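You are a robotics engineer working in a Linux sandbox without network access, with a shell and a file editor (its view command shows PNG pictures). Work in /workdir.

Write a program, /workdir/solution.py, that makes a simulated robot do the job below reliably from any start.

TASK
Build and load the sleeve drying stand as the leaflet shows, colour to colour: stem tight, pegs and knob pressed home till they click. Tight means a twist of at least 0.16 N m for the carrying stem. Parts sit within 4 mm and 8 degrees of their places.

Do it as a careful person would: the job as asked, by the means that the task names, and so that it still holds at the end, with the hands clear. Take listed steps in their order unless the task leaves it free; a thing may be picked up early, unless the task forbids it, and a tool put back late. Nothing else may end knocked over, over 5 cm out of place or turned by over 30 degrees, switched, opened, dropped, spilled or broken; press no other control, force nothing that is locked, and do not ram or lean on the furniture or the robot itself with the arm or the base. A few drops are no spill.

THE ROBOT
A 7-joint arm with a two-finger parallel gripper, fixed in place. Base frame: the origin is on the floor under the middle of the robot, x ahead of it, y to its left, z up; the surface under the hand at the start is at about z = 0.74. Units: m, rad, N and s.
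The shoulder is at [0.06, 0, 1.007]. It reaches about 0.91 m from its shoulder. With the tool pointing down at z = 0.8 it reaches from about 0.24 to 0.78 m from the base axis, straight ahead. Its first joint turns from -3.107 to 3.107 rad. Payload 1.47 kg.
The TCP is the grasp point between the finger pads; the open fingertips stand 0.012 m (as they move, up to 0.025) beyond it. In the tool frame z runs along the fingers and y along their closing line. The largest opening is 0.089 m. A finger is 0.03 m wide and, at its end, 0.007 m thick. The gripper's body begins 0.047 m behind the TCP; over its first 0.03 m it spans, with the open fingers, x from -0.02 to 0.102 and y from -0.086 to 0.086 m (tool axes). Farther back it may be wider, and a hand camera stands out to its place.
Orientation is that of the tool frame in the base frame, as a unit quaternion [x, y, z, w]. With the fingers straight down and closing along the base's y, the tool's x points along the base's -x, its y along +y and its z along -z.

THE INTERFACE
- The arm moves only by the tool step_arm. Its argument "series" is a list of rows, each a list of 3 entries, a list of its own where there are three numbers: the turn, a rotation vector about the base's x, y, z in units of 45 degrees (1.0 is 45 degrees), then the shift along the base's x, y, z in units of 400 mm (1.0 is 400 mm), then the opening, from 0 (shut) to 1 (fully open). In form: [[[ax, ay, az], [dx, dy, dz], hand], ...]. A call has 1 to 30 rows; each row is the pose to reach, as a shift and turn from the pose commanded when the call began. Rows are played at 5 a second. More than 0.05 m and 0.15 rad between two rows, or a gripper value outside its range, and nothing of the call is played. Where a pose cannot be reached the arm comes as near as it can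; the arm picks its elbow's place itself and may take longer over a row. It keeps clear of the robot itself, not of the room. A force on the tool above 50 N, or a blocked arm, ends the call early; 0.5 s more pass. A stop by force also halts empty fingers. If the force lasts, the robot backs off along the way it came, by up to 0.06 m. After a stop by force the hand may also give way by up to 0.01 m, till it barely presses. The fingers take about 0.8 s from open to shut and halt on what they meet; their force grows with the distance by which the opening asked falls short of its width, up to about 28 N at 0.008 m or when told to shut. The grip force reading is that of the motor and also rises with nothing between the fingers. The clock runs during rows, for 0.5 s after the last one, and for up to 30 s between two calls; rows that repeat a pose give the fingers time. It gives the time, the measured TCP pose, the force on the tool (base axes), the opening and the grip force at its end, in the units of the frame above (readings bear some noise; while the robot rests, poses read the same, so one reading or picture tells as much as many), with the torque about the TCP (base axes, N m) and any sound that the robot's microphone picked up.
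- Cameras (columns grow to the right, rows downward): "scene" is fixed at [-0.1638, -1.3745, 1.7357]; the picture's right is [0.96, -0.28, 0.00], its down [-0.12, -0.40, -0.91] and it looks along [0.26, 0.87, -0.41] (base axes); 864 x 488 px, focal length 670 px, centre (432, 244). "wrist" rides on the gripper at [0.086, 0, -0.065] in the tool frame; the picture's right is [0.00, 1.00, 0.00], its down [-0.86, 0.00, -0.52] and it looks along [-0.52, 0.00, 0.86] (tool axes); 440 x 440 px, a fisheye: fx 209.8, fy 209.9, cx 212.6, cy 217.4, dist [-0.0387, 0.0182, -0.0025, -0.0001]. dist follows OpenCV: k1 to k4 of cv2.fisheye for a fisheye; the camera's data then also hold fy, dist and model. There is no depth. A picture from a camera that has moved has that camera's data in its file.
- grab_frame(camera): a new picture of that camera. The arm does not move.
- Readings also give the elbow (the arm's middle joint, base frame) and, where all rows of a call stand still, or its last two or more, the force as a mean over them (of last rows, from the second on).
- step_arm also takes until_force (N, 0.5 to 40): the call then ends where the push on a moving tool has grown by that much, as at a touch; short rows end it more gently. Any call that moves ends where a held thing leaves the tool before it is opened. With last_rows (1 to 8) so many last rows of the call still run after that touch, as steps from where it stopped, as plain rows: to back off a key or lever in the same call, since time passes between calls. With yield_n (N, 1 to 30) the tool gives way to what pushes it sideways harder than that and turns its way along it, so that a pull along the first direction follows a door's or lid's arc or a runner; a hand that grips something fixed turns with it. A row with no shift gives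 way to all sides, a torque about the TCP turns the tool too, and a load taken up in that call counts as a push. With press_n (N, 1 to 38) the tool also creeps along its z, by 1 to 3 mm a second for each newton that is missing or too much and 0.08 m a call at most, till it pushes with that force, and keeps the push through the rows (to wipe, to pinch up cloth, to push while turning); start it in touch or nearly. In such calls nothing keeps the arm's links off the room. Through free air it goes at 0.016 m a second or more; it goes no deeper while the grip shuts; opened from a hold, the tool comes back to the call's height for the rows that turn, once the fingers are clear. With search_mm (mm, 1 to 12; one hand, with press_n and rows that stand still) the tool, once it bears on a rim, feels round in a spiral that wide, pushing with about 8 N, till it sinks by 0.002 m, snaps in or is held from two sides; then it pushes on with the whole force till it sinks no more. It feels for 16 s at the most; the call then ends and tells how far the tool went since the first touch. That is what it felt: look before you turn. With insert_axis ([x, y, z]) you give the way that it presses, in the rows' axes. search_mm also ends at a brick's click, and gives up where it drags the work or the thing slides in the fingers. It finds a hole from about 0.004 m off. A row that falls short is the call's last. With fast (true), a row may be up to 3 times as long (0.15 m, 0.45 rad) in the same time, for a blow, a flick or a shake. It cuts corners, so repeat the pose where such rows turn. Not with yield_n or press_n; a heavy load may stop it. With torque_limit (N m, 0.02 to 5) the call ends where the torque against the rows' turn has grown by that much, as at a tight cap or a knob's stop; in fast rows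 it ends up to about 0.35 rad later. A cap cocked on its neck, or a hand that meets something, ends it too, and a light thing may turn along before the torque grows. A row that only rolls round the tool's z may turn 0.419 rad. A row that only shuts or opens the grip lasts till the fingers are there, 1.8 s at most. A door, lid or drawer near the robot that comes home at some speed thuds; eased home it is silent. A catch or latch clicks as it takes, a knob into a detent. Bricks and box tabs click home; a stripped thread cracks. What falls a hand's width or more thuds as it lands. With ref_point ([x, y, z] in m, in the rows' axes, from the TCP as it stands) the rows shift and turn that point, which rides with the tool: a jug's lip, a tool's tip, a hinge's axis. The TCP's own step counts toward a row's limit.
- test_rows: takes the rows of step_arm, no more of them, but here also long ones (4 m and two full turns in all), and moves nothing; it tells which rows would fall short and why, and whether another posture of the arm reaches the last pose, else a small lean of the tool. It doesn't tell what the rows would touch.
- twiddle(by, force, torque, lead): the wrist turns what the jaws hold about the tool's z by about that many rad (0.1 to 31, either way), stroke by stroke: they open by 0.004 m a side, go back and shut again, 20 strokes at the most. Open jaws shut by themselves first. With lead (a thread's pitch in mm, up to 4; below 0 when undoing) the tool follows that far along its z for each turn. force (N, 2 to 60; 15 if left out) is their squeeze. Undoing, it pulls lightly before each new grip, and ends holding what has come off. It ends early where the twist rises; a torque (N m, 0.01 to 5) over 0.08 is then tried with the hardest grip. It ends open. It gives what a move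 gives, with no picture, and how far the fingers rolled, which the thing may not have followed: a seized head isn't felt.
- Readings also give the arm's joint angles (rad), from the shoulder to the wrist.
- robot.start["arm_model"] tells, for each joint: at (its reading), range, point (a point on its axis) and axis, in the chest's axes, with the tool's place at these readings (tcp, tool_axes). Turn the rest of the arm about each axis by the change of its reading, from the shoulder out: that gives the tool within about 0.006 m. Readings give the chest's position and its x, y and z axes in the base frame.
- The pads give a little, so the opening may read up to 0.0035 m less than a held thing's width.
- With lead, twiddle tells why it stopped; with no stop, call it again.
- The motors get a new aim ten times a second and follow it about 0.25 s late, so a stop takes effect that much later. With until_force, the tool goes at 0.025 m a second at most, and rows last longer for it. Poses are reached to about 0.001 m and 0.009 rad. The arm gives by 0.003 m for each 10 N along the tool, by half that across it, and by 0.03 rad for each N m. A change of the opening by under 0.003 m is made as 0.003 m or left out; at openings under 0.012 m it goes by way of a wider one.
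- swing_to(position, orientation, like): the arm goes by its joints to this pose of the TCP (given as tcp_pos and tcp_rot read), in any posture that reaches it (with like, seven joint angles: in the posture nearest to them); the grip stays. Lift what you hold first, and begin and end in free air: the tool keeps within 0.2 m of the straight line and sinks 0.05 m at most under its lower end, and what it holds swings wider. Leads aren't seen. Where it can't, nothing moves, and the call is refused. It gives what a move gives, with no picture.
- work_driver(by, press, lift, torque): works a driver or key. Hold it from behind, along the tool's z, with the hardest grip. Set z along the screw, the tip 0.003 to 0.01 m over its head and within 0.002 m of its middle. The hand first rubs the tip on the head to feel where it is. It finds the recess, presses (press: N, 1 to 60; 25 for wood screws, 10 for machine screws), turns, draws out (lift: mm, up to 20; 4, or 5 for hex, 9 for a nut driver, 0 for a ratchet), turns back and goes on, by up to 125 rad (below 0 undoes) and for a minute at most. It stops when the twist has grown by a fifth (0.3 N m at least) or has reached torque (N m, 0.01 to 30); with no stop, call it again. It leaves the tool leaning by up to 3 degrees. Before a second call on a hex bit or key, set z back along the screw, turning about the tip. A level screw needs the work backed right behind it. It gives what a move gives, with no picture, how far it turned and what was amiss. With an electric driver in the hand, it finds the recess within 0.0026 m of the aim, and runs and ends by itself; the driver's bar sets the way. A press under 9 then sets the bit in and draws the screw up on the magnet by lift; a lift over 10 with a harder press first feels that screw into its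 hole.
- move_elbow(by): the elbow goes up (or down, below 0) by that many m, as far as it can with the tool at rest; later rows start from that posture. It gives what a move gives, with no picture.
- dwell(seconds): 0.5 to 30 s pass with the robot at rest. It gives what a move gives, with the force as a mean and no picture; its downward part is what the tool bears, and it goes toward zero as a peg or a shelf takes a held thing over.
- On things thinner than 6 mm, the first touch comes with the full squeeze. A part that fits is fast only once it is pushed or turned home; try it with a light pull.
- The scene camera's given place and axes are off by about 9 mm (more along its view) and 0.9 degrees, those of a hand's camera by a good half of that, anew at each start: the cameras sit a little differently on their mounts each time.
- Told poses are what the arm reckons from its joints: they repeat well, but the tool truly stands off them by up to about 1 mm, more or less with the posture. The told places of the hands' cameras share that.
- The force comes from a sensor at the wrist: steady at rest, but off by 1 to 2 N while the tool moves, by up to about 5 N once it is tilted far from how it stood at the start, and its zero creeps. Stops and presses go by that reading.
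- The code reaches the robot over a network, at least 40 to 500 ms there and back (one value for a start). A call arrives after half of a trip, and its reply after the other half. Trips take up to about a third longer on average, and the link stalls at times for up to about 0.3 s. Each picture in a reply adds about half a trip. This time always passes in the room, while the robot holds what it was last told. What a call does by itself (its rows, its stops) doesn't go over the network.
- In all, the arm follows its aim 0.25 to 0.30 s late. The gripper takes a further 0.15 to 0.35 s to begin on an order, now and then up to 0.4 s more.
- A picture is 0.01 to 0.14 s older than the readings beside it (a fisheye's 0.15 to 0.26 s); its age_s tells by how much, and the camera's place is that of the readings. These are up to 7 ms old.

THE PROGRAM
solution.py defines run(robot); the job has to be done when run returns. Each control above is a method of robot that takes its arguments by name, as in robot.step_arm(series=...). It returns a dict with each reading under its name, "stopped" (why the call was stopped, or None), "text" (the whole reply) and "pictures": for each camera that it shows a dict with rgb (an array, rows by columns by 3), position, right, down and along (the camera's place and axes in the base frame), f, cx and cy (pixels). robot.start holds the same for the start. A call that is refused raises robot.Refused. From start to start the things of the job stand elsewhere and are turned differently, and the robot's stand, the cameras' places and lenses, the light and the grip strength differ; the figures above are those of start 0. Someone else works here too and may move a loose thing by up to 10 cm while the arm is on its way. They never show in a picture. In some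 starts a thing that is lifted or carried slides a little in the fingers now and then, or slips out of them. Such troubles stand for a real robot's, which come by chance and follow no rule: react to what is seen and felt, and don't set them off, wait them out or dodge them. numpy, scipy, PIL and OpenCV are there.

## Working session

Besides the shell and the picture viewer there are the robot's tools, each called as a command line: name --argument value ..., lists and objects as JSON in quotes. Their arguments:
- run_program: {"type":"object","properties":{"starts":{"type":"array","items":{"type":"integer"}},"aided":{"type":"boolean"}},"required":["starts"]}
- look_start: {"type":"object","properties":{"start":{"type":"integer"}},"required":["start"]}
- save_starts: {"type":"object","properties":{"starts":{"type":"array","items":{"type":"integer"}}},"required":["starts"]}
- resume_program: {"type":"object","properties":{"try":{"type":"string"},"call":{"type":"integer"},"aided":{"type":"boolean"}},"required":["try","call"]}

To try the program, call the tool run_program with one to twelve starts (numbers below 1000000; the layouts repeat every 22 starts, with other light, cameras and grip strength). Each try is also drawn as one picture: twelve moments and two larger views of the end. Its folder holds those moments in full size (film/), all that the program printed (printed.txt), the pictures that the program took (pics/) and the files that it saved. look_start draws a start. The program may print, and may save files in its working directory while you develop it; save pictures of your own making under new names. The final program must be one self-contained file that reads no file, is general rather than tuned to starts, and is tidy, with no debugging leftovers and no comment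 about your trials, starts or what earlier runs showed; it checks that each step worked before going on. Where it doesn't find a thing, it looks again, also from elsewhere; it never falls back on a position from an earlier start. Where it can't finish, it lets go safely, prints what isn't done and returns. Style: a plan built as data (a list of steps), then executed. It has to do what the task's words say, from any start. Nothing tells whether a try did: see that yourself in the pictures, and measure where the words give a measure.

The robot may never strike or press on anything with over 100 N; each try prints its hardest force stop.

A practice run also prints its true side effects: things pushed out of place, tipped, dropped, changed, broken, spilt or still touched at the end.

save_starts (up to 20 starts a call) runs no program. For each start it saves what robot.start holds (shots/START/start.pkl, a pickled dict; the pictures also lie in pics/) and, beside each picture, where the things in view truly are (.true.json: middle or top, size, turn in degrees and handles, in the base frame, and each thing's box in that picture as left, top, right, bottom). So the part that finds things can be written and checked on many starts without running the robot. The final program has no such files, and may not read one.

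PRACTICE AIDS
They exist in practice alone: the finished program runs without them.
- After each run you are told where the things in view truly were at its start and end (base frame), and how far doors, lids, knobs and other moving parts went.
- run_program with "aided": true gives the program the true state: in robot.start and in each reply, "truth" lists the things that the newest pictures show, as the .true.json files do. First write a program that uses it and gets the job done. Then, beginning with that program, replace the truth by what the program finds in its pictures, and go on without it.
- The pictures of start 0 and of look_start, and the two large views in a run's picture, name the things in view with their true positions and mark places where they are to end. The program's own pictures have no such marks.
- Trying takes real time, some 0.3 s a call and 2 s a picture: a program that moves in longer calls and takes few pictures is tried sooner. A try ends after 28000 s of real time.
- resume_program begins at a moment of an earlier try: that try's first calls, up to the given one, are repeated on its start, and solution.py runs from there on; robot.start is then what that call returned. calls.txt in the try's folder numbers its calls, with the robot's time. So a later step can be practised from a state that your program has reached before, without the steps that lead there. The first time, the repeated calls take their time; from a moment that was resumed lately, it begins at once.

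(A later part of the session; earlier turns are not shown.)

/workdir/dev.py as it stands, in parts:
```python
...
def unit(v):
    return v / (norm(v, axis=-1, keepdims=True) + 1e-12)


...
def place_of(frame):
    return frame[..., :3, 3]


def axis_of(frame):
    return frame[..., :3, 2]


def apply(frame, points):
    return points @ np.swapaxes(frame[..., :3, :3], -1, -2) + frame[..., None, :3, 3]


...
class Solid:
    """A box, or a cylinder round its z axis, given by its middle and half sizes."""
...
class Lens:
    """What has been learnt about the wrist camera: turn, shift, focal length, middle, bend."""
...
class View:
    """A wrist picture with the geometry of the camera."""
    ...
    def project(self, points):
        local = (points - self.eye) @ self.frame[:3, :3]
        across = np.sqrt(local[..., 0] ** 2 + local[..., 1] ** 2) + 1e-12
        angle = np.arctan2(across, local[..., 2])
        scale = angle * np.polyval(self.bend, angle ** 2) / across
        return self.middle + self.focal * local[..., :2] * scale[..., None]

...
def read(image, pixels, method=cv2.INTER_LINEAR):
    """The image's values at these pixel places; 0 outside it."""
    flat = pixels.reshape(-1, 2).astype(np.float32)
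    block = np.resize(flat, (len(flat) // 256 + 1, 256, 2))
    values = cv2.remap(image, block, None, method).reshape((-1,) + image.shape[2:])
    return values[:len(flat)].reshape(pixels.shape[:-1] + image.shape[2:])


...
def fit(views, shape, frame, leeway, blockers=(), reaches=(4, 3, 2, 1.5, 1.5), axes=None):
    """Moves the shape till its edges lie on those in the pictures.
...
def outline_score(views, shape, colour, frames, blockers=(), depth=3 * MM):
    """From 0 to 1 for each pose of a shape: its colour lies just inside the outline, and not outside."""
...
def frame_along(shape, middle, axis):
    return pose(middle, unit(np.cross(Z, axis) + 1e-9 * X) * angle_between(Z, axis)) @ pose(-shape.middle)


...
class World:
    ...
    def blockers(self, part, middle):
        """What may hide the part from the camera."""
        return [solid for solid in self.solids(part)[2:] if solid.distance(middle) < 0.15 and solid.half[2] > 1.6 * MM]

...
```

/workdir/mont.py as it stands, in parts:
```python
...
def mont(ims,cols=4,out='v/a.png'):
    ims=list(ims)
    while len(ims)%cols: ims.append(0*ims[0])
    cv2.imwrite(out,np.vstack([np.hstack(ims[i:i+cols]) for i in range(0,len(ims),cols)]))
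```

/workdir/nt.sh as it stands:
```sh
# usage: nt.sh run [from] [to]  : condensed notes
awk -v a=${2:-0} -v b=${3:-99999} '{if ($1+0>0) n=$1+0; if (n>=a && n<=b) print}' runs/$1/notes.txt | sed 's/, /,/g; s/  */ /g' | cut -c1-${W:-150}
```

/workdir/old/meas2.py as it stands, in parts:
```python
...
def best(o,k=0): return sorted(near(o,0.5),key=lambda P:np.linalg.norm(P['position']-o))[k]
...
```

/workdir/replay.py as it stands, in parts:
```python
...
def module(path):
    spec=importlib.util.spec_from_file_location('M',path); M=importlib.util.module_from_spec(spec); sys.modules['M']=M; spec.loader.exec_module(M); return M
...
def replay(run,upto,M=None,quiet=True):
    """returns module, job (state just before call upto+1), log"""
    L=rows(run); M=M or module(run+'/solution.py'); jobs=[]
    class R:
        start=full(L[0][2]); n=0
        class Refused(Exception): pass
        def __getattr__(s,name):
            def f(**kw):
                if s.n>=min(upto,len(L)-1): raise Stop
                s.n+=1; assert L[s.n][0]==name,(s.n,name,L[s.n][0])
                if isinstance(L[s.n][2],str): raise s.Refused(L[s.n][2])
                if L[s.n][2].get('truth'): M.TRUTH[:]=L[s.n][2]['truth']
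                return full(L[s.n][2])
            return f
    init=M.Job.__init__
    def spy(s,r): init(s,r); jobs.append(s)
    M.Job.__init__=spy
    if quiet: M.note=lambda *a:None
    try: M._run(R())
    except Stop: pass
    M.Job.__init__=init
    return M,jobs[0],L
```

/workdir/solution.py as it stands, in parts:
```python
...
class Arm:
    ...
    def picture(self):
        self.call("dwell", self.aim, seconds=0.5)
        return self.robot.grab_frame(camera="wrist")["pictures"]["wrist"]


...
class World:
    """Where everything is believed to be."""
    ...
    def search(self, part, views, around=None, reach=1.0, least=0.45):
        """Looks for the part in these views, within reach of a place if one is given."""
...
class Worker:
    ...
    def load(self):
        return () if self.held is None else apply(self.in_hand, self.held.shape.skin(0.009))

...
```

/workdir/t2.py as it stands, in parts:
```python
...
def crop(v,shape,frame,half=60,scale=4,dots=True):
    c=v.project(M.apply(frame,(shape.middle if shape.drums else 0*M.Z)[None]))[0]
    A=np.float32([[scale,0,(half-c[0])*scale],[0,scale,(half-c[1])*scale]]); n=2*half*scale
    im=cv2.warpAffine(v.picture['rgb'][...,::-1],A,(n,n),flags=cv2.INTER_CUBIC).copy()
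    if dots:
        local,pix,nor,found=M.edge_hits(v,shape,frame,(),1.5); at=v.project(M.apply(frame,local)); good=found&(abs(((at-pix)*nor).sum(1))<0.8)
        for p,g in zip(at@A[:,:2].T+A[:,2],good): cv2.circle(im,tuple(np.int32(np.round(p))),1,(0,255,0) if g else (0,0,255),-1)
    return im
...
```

View /workdir/v/a.png

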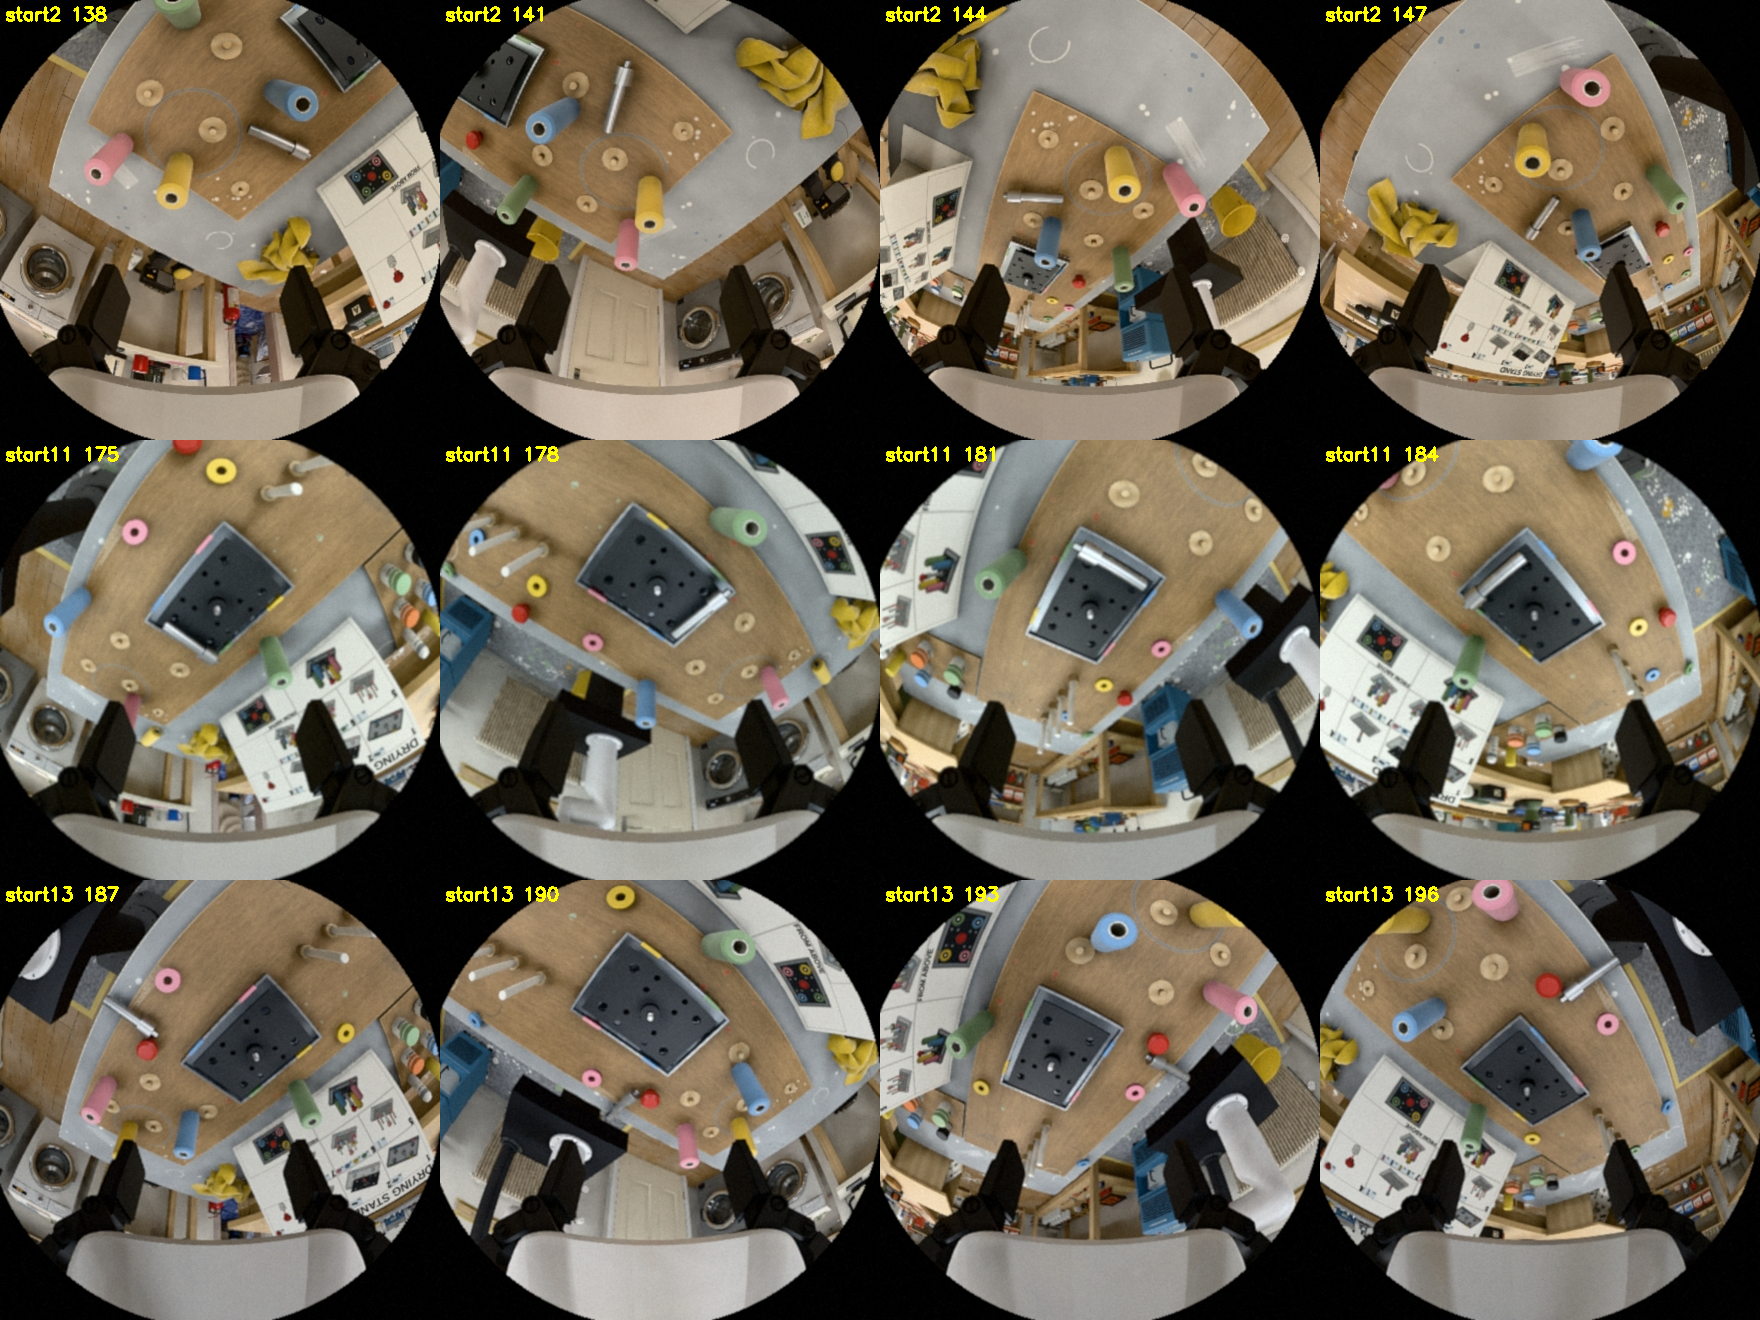

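```bash
cd /workdir; for r in runs/01[5-9]_* runs/02*; do [ -f $r/notes.txt ] && awk -v r=$r '/INJECTED/{inj=1; next} /left the fingers|not where it was|did not close|met something/{ if(!inj) print r": "$0; inj=0}' $r/notes.txt; done | cut -c6-140; sh nt.sh 021_start0 110 240
```

```text
018_start11: collar at the yellow mark: the yellow collar is not where it was
018_start3: plate: the plate left the fingers
018_start3: plate: the plate left the fingers
020_start12: plate: the plate left the fingers
020_start12: knob: the knob is not where it was
020_start12: collar at the pink mark: the pink collar left the fingers
020_start17: collar at the pink mark: the fingers did not close on the pink collar as expected
020_start6: knob: the knob is not where it was
020_start9: plate: the plate is not where it was
021_start13: stem: the stem is not where it was
021_start13: stem: the fingers did not close on the yellow collar as expected
021_start18: sleeve at the yellow mark: the yellow sleeve left the fingers
021_start21: collar at the yellow mark: the fingers did not close on the yellow collar as expected
021_start3: peg at the pink mark: the peg left the fingers
021_start3: sleeve at the pink mark: the pink sleeve left the fingers
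 114 seated? knob sure 0.77 [0.27,-0.38,-0.05] [-0.34,0.25,-0.0] T[-1,1,0] t0
 114 done knob 341.9
 114 grip peg cost 0.0 margin 0.006 leans 0.0 0.0
 119 pick peg sure 0.95 [0.74,0.31,-0.02]
 122 held 11.5 [0.03,0.12,-0.24] [0.6,-0.3,0.7]
 127 slid [-1.1,0.9,-0.0] [-0.02,-0.11,-0.0] T[-1,1,1] t0
 127 moved 0.8 0.66 0.66
 127 foot 0.66 134 [-0.22,-0.68,0.0]
 127 hole [0.85,0.08,0.0] -0.46
 [INJECTED drop of peg at [0.6312,0.1748,0.9124]]
peg at the yellow mark: the peg left the fingers
 141 find_foot [0.62,0.61] [600.3,120.2,749.7] -0.09 [[0.6,0.12,0.776]]
 155 search peg sure 0.80 [639.1,178.7,807.2] [0.0,0.0,1.0] T[0,1,9] t4
 169 search peg sure 0.72 [640.1,180.9,806.2] [0.0,0.0,1.0] T[-1,-1,10] t4
 169 grip peg cost 0.4 margin 0.006 leans 0.0 0.0
 174 pick peg sure 0.92 [-1.4,-2.5,0.1]
 178 held 12.0 [-0.14,-0.31,0.95] [0.7,-0.5,2.7]
 183 slid [-8.0,1.0,-0.1] [-0.0,-4.0,0.0] T[4,3,9] t3
 183 moved 1.5 0.66 0.67
 183 foot 0.66 173 [-1.0,-1.1,0.0]
 183 hole [0.31,0.12,0.0] -0.23
 187 put peg h 7.1 depth 17 gap 0 [0.76,0.3] T[3,3,10] t1
 188 search 2 h 6.8 [2.2,1.0] None
 193 slid [-1.8,0.1,-0.2] [0.1,-1.2,0.0] T[3,3,10] t0
 193 moved 1.4 0.68 0.69
 193 foot 0.68 169 [-0.96,-0.91,0.0]
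 193 hole [0.8,0.47,0.0] 0.18
 197 put peg h 6.6 depth 17 gap 0 [0.55,-0.4] T[3,3,10] t1
 198 search 2 h 6.7 [2.0,0.7] None
 205 slid [-1.9,-0.2,-0.2] [0.07,-0.98,0.0] T[2,3,11] t0
 205 moved 2.0 0.74 0.73
 205 foot 0.74 163 [-0.7,-1.8,0.0]
 205 hole [0.5,1.0,0.0] 0.23
 210 put peg h 6.7 depth 17 gap 0 [1.5,0.8] T[2,4,10] t0
 211 search 2 h 6.3 [3.5,2.0] None
 212 push 26 False [-7.0,-2.1,-3.9]
 226 seated? peg sure 0.30 [-0.74,0.68,0.28] [0.67,-0.36,0.0] T[-42,-26,-33] t90
 238 find_foot [0.61,0.61] [600.5,120.2,749.7] -0.1 [[0.6,0.12,0.776]]
 238 seated? peg sure 0.33 [1.1,1.3,0.0] [0.92,0.51,-0.0] T[-45,-27,-33] t90
peg at the yellow mark: the peg is not on its seat
```

```bash
cd /workdir; sh nt.sh 021_start11 45 150; echo; sh nt.sh 021_start3 200 262; echo; sh nt.sh 021_start18 300 420 | grep -v -E "moved|  foot"
```

```text
 45 find_foot [0.54] [599.9,219.9,749.6] -0.14 []
 45 bench [599.9,219.9,749.6] [('yellow sleeve',0.54)]
 45 grip plate cost 1.7 margin 0.006 leans 15.0 15.0
 51 pick plate sure 0.70 [0.13,-0.69,0.27]
 55 held 26.8 [-0.26,-0.32,0.84] [0.7,-0.3,1.3]
 60 slid [0.42,0.14,-0.14] [-0.19,-0.16,-0.15] T[0,1,-1] t0
 60 moved 0.0 0.00 0.00
 60 foot 0.00 0 [0.0,-0.0,0.0]
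 64 put plate h -0.1 depth 32 gap 0 [0.23,-0.01] T[0,1,0] t0
 69 seated? plate sure 0.44 [0.1,-0.0,1.1] [-0.81,0.75,0.22] T[0,2,-2] t0
 82 find_foot [0.53,0.53] [600.1,219.8,749.2] -0.05 [[0.6,0.22,0.776]]
 82 seated? plate sure 0.57 [-0.4,0.1,3.9] [0.56,0.01,0.31] T[0,0,-4] t0
plate: the plate is not on its seat
 94 find_foot [0.39,0.38] [600.2,219.7,749.4] -0.06 [[0.6,0.22,0.776]]
 108 search plate sure 0.57 [599.8,220.5,787.2] [0.03,0.0,1.0] T[0,1,-6] t0
 120 search plate sure 0.54 [600.1,220.8,785.6] [-0.03,-0.0,1.0] T[0,0,-5] t0
 120 grip plate cost 1.6 margin 0.006 leans 15.0 15.0
 126 pick plate sure 0.46 [-0.27,0.08,-0.33]
 130 held 28.0 [-0.03,-0.2,-0.01] [0.1,0.0,0.2]
 133 slid [-0.5,1.4,3.4] [-0.7,0.9,-1.1] T[1,0,-1] t2
 133 moved 0.0 0.00 0.00
 133 foot 0.00 0 [-0.0,-0.0,0.0]
 137 put plate h 0.7 depth 32 gap 0 [-0.46,-0.33] T[1,1,-1] t0
 142 seated? plate sure 0.60 [-0.5,-0.1,2.0] [1.4,-0.9,0.3] T[1,0,-2] t0
 142 done plate 241.9
 142 grip stem cost 0.0 margin 0.006 leans 0.0 0.0
 148 pick stem sure 0.61 [-0.07,0.94,0.05]

 202 search peg sure 0.96 [425.9,184.9,756.1] [-0.66,-0.75,-0.01] T[0,0,-1] t90
 214 search peg sure 0.94 [425.7,184.2,755.9] [0.66,0.75,0.0] T[0,1,-1] t90
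 214 grip peg cost 8.3 margin 0.006 leans 4.4 90.0
 220 pick peg sure 0.97 [0.5,-0.2,-1.6]
 224 held 11.6 [-0.25,-0.54,-0.13] [0.0,0.5,0.1]
 231 slid [0.4,0.7,-1.0] [-0.04,-0.71,-0.0] T[1,0,0] t178
 231 moved 1.2 0.51 0.52
 231 foot 0.51 46 [-0.73,-0.34,0.0]
 231 hole [9.4,6.2,0.0] -8.8
 234 put peg h 18.0 depth 17 gap 0 [9.4,6.1] T[1,-1,0] t179
 235 search 2 h 17.3 [11.2,5.9] None
 242 slid [-0.04,-0.08,0.71] [-0.0,-0.17,0.08] T[1,0,1] t179
 242 moved 1.1 0.44 0.47
 242 foot 0.44 40 [-0.85,0.08,0.0]
 242 hole [8.0,3.7,0.0] -6.9
 245 put peg h 17.3 depth 17 gap 0 [7.7,4.0] T[1,1,1] t179
 246 search 4 h 17.1 [7.8,4.1] None
 251 slid [-0.06,-0.26,0.18] [-0.0,-0.34,0.06] T[0,0,1] t179
 251 moved 1.1 0.52 0.48
 251 foot 0.52 41 [-0.65,0.04,0.0]
 251 hole [6.3,2.8,0.0] -5.9
 254 put peg h 17.1 depth 17 gap 0 [6.2,2.0] T[0,1,1] t179
 255 search 5 h 12.1 [0.7,1.6] stopped in row 5: it sank and bears again,or is held from t
 256 search 2 h -0.8 [0.5,-1.4] stopped in row 5: it sank and bears again,or is held from t

 309 search peg sure 0.58 [732.4,-62.7,847.9] [0.1,-0.63,-0.77] T[-102,65,-93] t90
 321 search peg sure 0.50
 372 search peg sure 0.84 [607.7,-3.6,754.6] [-0.98,-0.2,0.01] T[22,6,0] t90
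 372 grip peg cost 9.0 margin 0.006 leans 1.9 90.0
 378 pick peg sure 0.74 [-1.1,0.1,0.2]
 382 held 11.5 [0.21,-0.05,0.17] [-0.2,0.2,0.3]
 387 slid [-0.41,0.27,0.13] [-0.02,0.11,-0.0] T[0,1,24] t180
 387 foot 0.57 48 [-0.0,-2.4,-0.0]
 387 hole [-7.5,-4.9,0.0] 8.2
 392 put peg h -5.2 depth 17 gap 0 [-0.22,-0.02] T[0,1,24] t180
 403 push 36 True [-2.7,-0.6,-0.7]
 408 seated? peg sure 0.88 [-0.38,-0.53,-0.45] [0.09,-0.25,0.0] T[0,1,1] t180
 408 done peg at the pink mark 764.5
 408 grip peg cost 0.0 margin 0.006 leans 0.0 0.0
 415 pick peg sure 0.94 [0.11,-0.64,-0.01]
 418 held 11.5 [0.02,0.36,0.86] [-0.2,0.1,0.1]
```

```bash
cd /workdir; cat > t_case.py <<'E'
"""cases: dump the state before each search of a lost part -> cases/*.pkl"""
import sys,os,pickle,copy,cv2,numpy as np
from replay import *
os.makedirs('cases',exist_ok=True)
for run in sys.argv[1:]:
    M=module(run+'/solution.py'); n=[0]; search=M.World.search
    def spy(s,part,views,around=None,reach=1.0,*a,**k):
        if s.sockets and (around is not None or part.last_seen is not None) and M.TRUTH:
            c=[t for t in M.TRUTH if part.kind.name in t['name'] and (part.colour not in M.MARK_COLOURS or part.colour in t['name'])]
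            sol=lambda L:[(x.frame,x.half,x.round) for x in L]
            d=dict(part=s.parts.index(part),around=around,reach=reach,truth=c,board=s.board,foot=s.foot,fixtures=sol(s.fixtures),clutter=sol(s.clutter),sockets=s.sockets,
                   parts=[(p.frame,p.mounted,p.last_seen) for p in s.parts],lens=(views[0].lens.errors,views[0].lens.balance),
                   views=[(dict(v.picture,rgb=cv2.imencode('.png',v.picture['rgb'])[1]),v.tool) for v in views])
            n[0]+=1; pickle.dump(d,open('cases/%s_%02d_%s_%s.pkl'%(run[5:].replace('_start','s'),n[0],part.kind.name,'near' if reach<0.1 else 'mid' if reach<0.5 else 'all'),'wb'))
        return search(s,part,views,around,reach,*a,**k)
    M.World.search=spy
    try: replay(run,10**6,M)
    except Exception as e: print(run,'error',repr(e)[:80])
    print(run,n[0])
E
(python3 t_case.py runs/021_start{2,11,0,5,18} > v/c1.txt 2>&1 &  python3 t_case.py runs/021_start{13,8,3,20,21} > v/c2.txt 2>&1; wait); cat v/c1.txt v/c2.txt | grep runs/; ls cases | tr '\n' ' '; python3 -c "
import pickle; d=pickle.load(open('cases/021s2_03_stem_mid.pkl','rb')); print(d['truth'])"
```

```text
Still running in the background as job /tmp/bash_jobs.1000/0f61e732e55a (pid 7148).
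```

```bash
cd /workdir; cat /tmp/bash_jobs.1000/0f61e732e55a/rc /tmp/bash_jobs.1000/0f61e732e55a/stdout; cat v/c1.txt v/c2.txt | grep runs/; ls cases | wc -l; ps aux | grep t_case | head
```

```text
0
runs/021_start2 8
runs/021_start11 8
runs/021_start0 4
runs/021_start5 8
runs/021_start18 12
runs/021_start13 20
runs/021_start8 2
runs/021_start3 14
runs/021_start20 9
runs/021_start21 10
021s0_01_peg_mid.pkl 021s0_02_peg_near.pkl 021s0_03_peg_mid.pkl 021s0_04_peg_near.pkl 021s11_01_plate_mid.pkl 021s11_02_plate_near.pkl 021s11_03_stem_mid.pkl 021s11_04_stem_near.pkl 021s11_05_sleeve_mid.pkl 021s11_06_sleeve_near.pkl 021s11_07_stem_mid.pkl 021s11_08_stem_near.pkl 021s13_01_plate_mid.pkl 021s13_02_plate_near.pkl 021s13_03_knob_mid.pkl 021s13_04_knob_near.pkl 021s13_05_stem_mid.pkl 021s13_06_stem_near.pkl 021s13_07_stem_all.pkl 021s13_08_stem_near.pkl 021s13_09_stem_mid.pkl 021s13_10_stem_near.pkl 021s13_11_stem_all.pkl 021s13_12_stem_near.pkl 021s13_13_stem_mid.pkl 021s13_14_stem_near.pkl 021s13_15_stem_all.pkl 021s13_16_stem_near.pkl 021s13_17_sleeve_mid.pkl 021s13_18_sleeve_near.pkl 021s13_19_collar_mid.pkl 021s13_20_collar_near.pkl 021s18_01_peg_mid.pkl 021s18_02_peg_near.pkl 021s18_03_sleeve_mid.pkl 021s18_04_sleeve_near.pkl 021s18_05_peg_mid.pkl 021s18_06_peg_near.pkl 021s18_07_peg_mid.pkl 021s18_08_peg_near.pkl 021s18_09_peg_all.pkl 021s18_10_peg_near.pkl 021s18_11_sleeve_mid.pkl 021s18_12_sleeve_near.pkl 021s20_01_peg_mid.pkl 021s20_02_peg_near.pkl 021s20_03_peg_mid.pkl 021s20_04_peg_near.pkl 021s20_05_collar_mid.pkl 021s20_06_collar_near.pkl 021s20_07_collar_near.pkl 021s20_08_collar_near.pkl 021s20_09_sleeve_near.pkl 021s21_01_collar_mid.pkl 021s21_02_collar_near.pkl 021s21_03_collar_near.pkl 021s21_04_sleeve_mid.pkl 021s21_05_sleeve_near.pkl 021s21_06_sleeve_mid.pkl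 021s21_07_sleeve_near.pkl 021s21_08_sleeve_near.pkl 021s21_09_sleeve_mid.pkl 021s21_10_sleeve_near.pkl 021s2_01_plate_mid.pkl 021s2_02_plate_near.pkl 021s2_03_stem_mid.pkl 021s2_04_stem_near.pkl 021s2_05_stem_all.pkl 021s2_06_stem_near.pkl 021s2_07_sleeve_mid.pkl 021s2_08_sleeve_near.pkl 021s3_01_peg_mid.pkl 021s3_02_peg_near.pkl 021s3_03_collar_near.pkl 021s3_04_sleeve_mid.pkl 021s3_05_sleeve_near.pkl 021s3_06_sleeve_mid.pkl 021s3_07_sleeve_near.pkl 021s3_08_sleeve_near.pkl 021s3_09_sleeve_mid.pkl 021s3_10_sleeve_near.pkl 021s3_11_sleeve_mid.pkl 021s3_12_sleeve_near.pkl 021s3_13_sleeve_mid.pkl 021s3_14_sleeve_near.pkl 021s5_01_peg_mid.pkl 021s5_02_peg_near.pkl 021s5_03_peg_mid.pkl 021s5_04_peg_near.pkl 021s5_05_peg_mid.pkl 021s5_06_peg_near.pkl 021s5_07_collar_near.pkl 021s5_08_collar_near.pkl 021s8_01_peg_mid.pkl 021s8_02_peg_near.pkl [{'name': 'carrying stem', 'centre': [0.667, -0.112, 0.761], 'size': [0.027, 0.027, 0.11], 'yaw': 121.0, 'tilt': 86, 'foot_top_z': [0.74, 0.783]}]
runs/021_start2 8
runs/021_start11 8
runs/021_start0 4
runs/021_start5 8
runs/021_start18 12
runs/021_start13 20
runs/021_start8 2
runs/021_start3 14
runs/021_start20 9
runs/021_start21 10
95
agent     7302  0.0  0.0   4320  2632 ?        S    10:19   0:00 grep t_case
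```

```bash
cd /workdir; cat > case.py <<'E'
import pickle,cv2,numpy as np
from numpy.linalg import norm
def load(M,path):
    d=pickle.load(open(path,'rb')); W=M.World(); sol=lambda L:[M.Solid(*x) for x in L]
    W.board,W.foot,W.sockets,W.fixtures,W.clutter=d['board'],d['foot'],d['sockets'],sol(d['fixtures']),sol(d['clutter'])
    for p,(f,m,l) in zip(W.parts,d['parts']): p.frame,p.mounted,p.last_seen=f,m,l
    lens=M.Lens(*d['lens']); views=[M.View(dict(p,rgb=cv2.imdecode(p['rgb'],1)),lens,t,0.0889) for p,t in d['views']]
    return d,W,W.parts[d['part']],views
def true_frame(M,part,t):
    yaw,tilt=np.radians([t['yaw'],t.get('tilt',0)])
    return yaw,tilt,np.array(t['centre'])
E
cat > t_stem.py <<'E'
import sys,numpy as np,cv2
from replay import module; from case import *; from mont import mont; from show import crop
M=module('dev.py'); M.note=lambda *a:None
ims=[]
for c in ('021s2_03_stem_mid','021s11_03_stem_mid','021s13_05_stem_mid'):
    d,W,part,views=load(M,'cases/%s.pkl'%c); t=d['truth'][0]; best=[]
    for a in np.arange(0,360,10)*M.DEG:
        tl=np.radians(t['tilt']); f=M.frame_along(part.shape,np.array(t['centre']),np.array([np.cos(a)*np.sin(tl),np.sin(a)*np.sin(tl),np.cos(tl)]))
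        best.append(M.fit(views,part.shape,f,(1,1,1,5,5,5),W.blockers(part,np.array(t['centre'])),(4,3,2,1.5,1.5)))
    f,ag,n=max(best,key=lambda b:b[1]); print(c,t['centre'],t['yaw'],M.axis_of(f).round(2),ag,n,sorted(round(b[1],2) for b in best)[-6:], M.outline_score(views,part.shape,'steel',f[None],(),0.0025))
    ims+=[crop(M,v,part.shape,f,None,half=50,scale=4)[0] for v in views]
mont(ims,4)
E
python3 t_stem.py
```

```text
021s2_03_stem_mid [0.667, -0.112, 0.761] 121.0 [0.93 0.37 0.07] 0.5798525798525799 404 [np.float64(0.35), np.float64(0.39), np.float64(0.39), np.float64(0.47), np.float64(0.58), np.float64(0.58)] [0.4642481]
021s11_03_stem_mid [0.612, 0.145, 0.788] -94.0 [ 1.   -0.02  0.04] 0.5635491606714629 414 [np.float64(0.34), np.float64(0.37), np.float64(0.38), np.float64(0.42), np.float64(0.52), np.float64(0.56)] [0.33151627]
021s13_05_stem_mid [0.315, -0.011, 0.76] -91.0 [ 1.   -0.01  0.09] 0.5772357723577236 366 [np.float64(0.35), np.float64(0.37), np.float64(0.39), np.float64(0.54), np.float64(0.57), np.float64(0.58)] [0.3548808]
```

View /workdir/v/a.png

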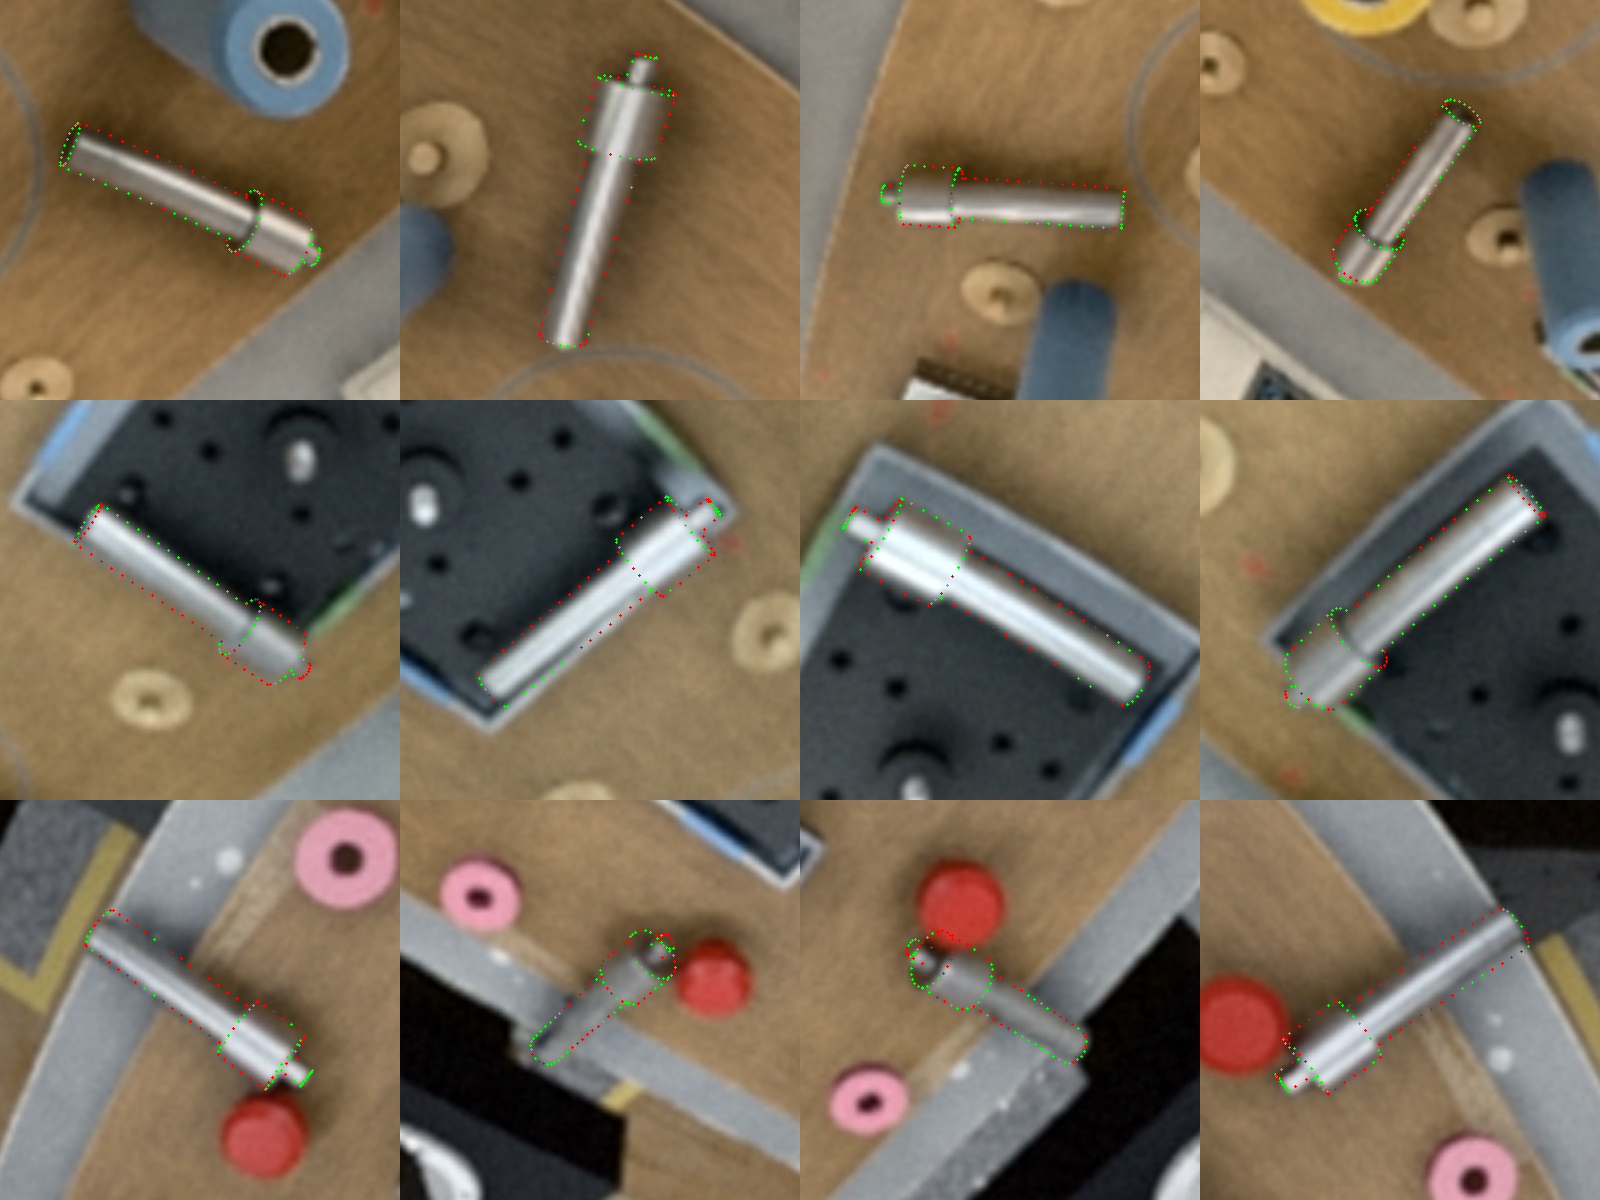

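```bash
cd /workdir; cat > t_stem2.py <<'E'
import sys,numpy as np,cv2
from replay import module; from case import *; from mont import mont; from show import crop
M=module('dev.py'); M.note=lambda *a:None
np.set_printoptions(precision=2,suppress=True,linewidth=200)
for c in ('021s2_03_stem_mid','021s11_03_stem_mid','021s13_05_stem_mid'):
    d,W,part,views=load(M,'cases/%s.pkl'%c); t=d['truth'][0]; best=[]
    for a in np.radians([t['yaw']+90,t['yaw']-90]):
        tl=np.radians(t['tilt']); f=M.frame_along(part.shape,np.array(t['centre']),np.array([np.cos(a)*np.sin(tl),np.sin(a)*np.sin(tl),np.cos(tl)]))
        best.append(M.fit(views,part.shape,f,(1,1,1,5,5,5),(),(4,3,2,1.5,1.5)))
    f,ag,n=max(best,key=lambda b:b[1]); print(c,[round(b[1],2) for b in best])
    for v in views:
        side=M.unit(np.cross(M.axis_of(f),M.place_of(f)-v.eye)); p=M.apply(f,np.array([[0,0,0.04]]))[0]+np.outer(np.arange(-12,13,3)*1e-3,side)
        rgb=M.read(v.rgb,v.project(p))*v.lens.balance+6
        print(' red',np.log(rgb[:,0]/rgb[:,1]),'warm',np.log(rgb[:,1]/rgb[:,2]),'light',np.log(rgb.max(1)/156))
E
python3 t_stem2.py
```

```text
021s2_03_stem_mid [np.float64(0.4), np.float64(0.58)]
 red [0.28 0.21 0.12 0.07 0.03 0.03 0.09 0.23 0.31] warm [0.58 0.39 0.14 0.08 0.05 0.05 0.13 0.47 0.77] light [-0.44 -0.4  -0.13 -0.06  0.13  0.35 -0.11 -0.59 -0.63]
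 red [0.21 0.2  0.12 0.06 0.02 0.01 0.03 0.17 0.23] warm [0.42 0.37 0.17 0.05 0.02 0.02 0.07 0.26 0.4 ] light [-0.45 -0.46 -0.17  0.18  0.39  0.05 -0.39 -0.52 -0.45]
 red [0.29 0.27 0.18 0.1  0.06 0.03 0.04 0.12 0.2 ] warm [0.73 0.59 0.29 0.14 0.08 0.05 0.06 0.16 0.3 ] light [-0.52 -0.52 -0.38 -0.2   0.05  0.25  0.33  0.03 -0.02]
 red [0.31 0.28 0.17 0.08 0.06 0.06 0.07 0.14 0.24] warm [0.86 0.71 0.28 0.11 0.08 0.09 0.1  0.19 0.4 ] light [-0.58 -0.57 -0.29  0.07  0.1   0.08  0.25  0.02 -0.22]
021s11_03_stem_mid [np.float64(0.56), np.float64(0.42)]
 red [ 0.27  0.23  0.13  0.06  0.05  0.06  0.06  0.04 -0.1 ] warm [0.39 0.3  0.16 0.09 0.06 0.07 0.07 0.08 0.01] light [-0.01 -0.09 -0.11  0.03  0.15  0.32  0.06 -0.86 -1.83]
 red [ 0.16  0.08  0.05  0.05  0.04  0.06  0.05 -0.   -0.14] warm [0.2  0.1  0.08 0.07 0.07 0.07 0.07 0.06 0.  ] light [-0.06  0.12  0.02  0.29  0.37  0.31 -0.09 -0.96 -1.39]
 red [ 0.01  0.11  0.11  0.05  0.04  0.04  0.05  0.05 -0.04] warm [0.03 0.14 0.16 0.07 0.05 0.06 0.07 0.09 0.04] light [-0.46 -0.82 -0.31  0.17  0.4   0.35  0.18 -0.57 -1.15]
 red [-0.01  0.09  0.13  0.09  0.05  0.05  0.08  0.07 -0.03] warm [0.04 0.22 0.17 0.1  0.07 0.07 0.08 0.08 0.05] light [-0.9  -0.95 -0.3   0.01  0.09  0.21  0.26 -0.5  -1.32]
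021s13_05_stem_mid [np.float64(0.56), np.float64(0.32)]
 red [0.04 0.04 0.04 0.03 0.05 0.08 0.09 0.13 0.14] warm [0.08 0.07 0.07 0.07 0.07 0.08 0.14 0.21 0.23] light [-0.27 -0.22  0.25  0.3   0.17 -0.12 -0.47 -0.66 -0.54]
 red [0.03 0.03 0.04 0.05 0.05 0.04 0.04 0.05 0.09] warm [0.06 0.09 0.09 0.09 0.08 0.07 0.07 0.11 0.16] light [-0.02 -0.01  0.02 -0.03 -0.14 -0.26 -0.41 -0.58 -0.53]
 red [0.05 0.04 0.07 0.07 0.06 0.05 0.04 0.03 0.02] warm [0.11 0.12 0.12 0.11 0.1  0.1  0.08 0.06 0.05] light [-0.62 -0.42 -0.18 -0.01  0.02 -0.09 -0.24 -0.26 -0.17]
 red [0.08 0.09 0.06 0.03 0.03 0.04 0.05 0.06 0.05] warm [0.12 0.11 0.08 0.07 0.06 0.07 0.08 0.07 0.08] light [-0.58 -0.44 -0.23  0.26  0.32  0.16 -0.12 -0.34 -0.35]
```

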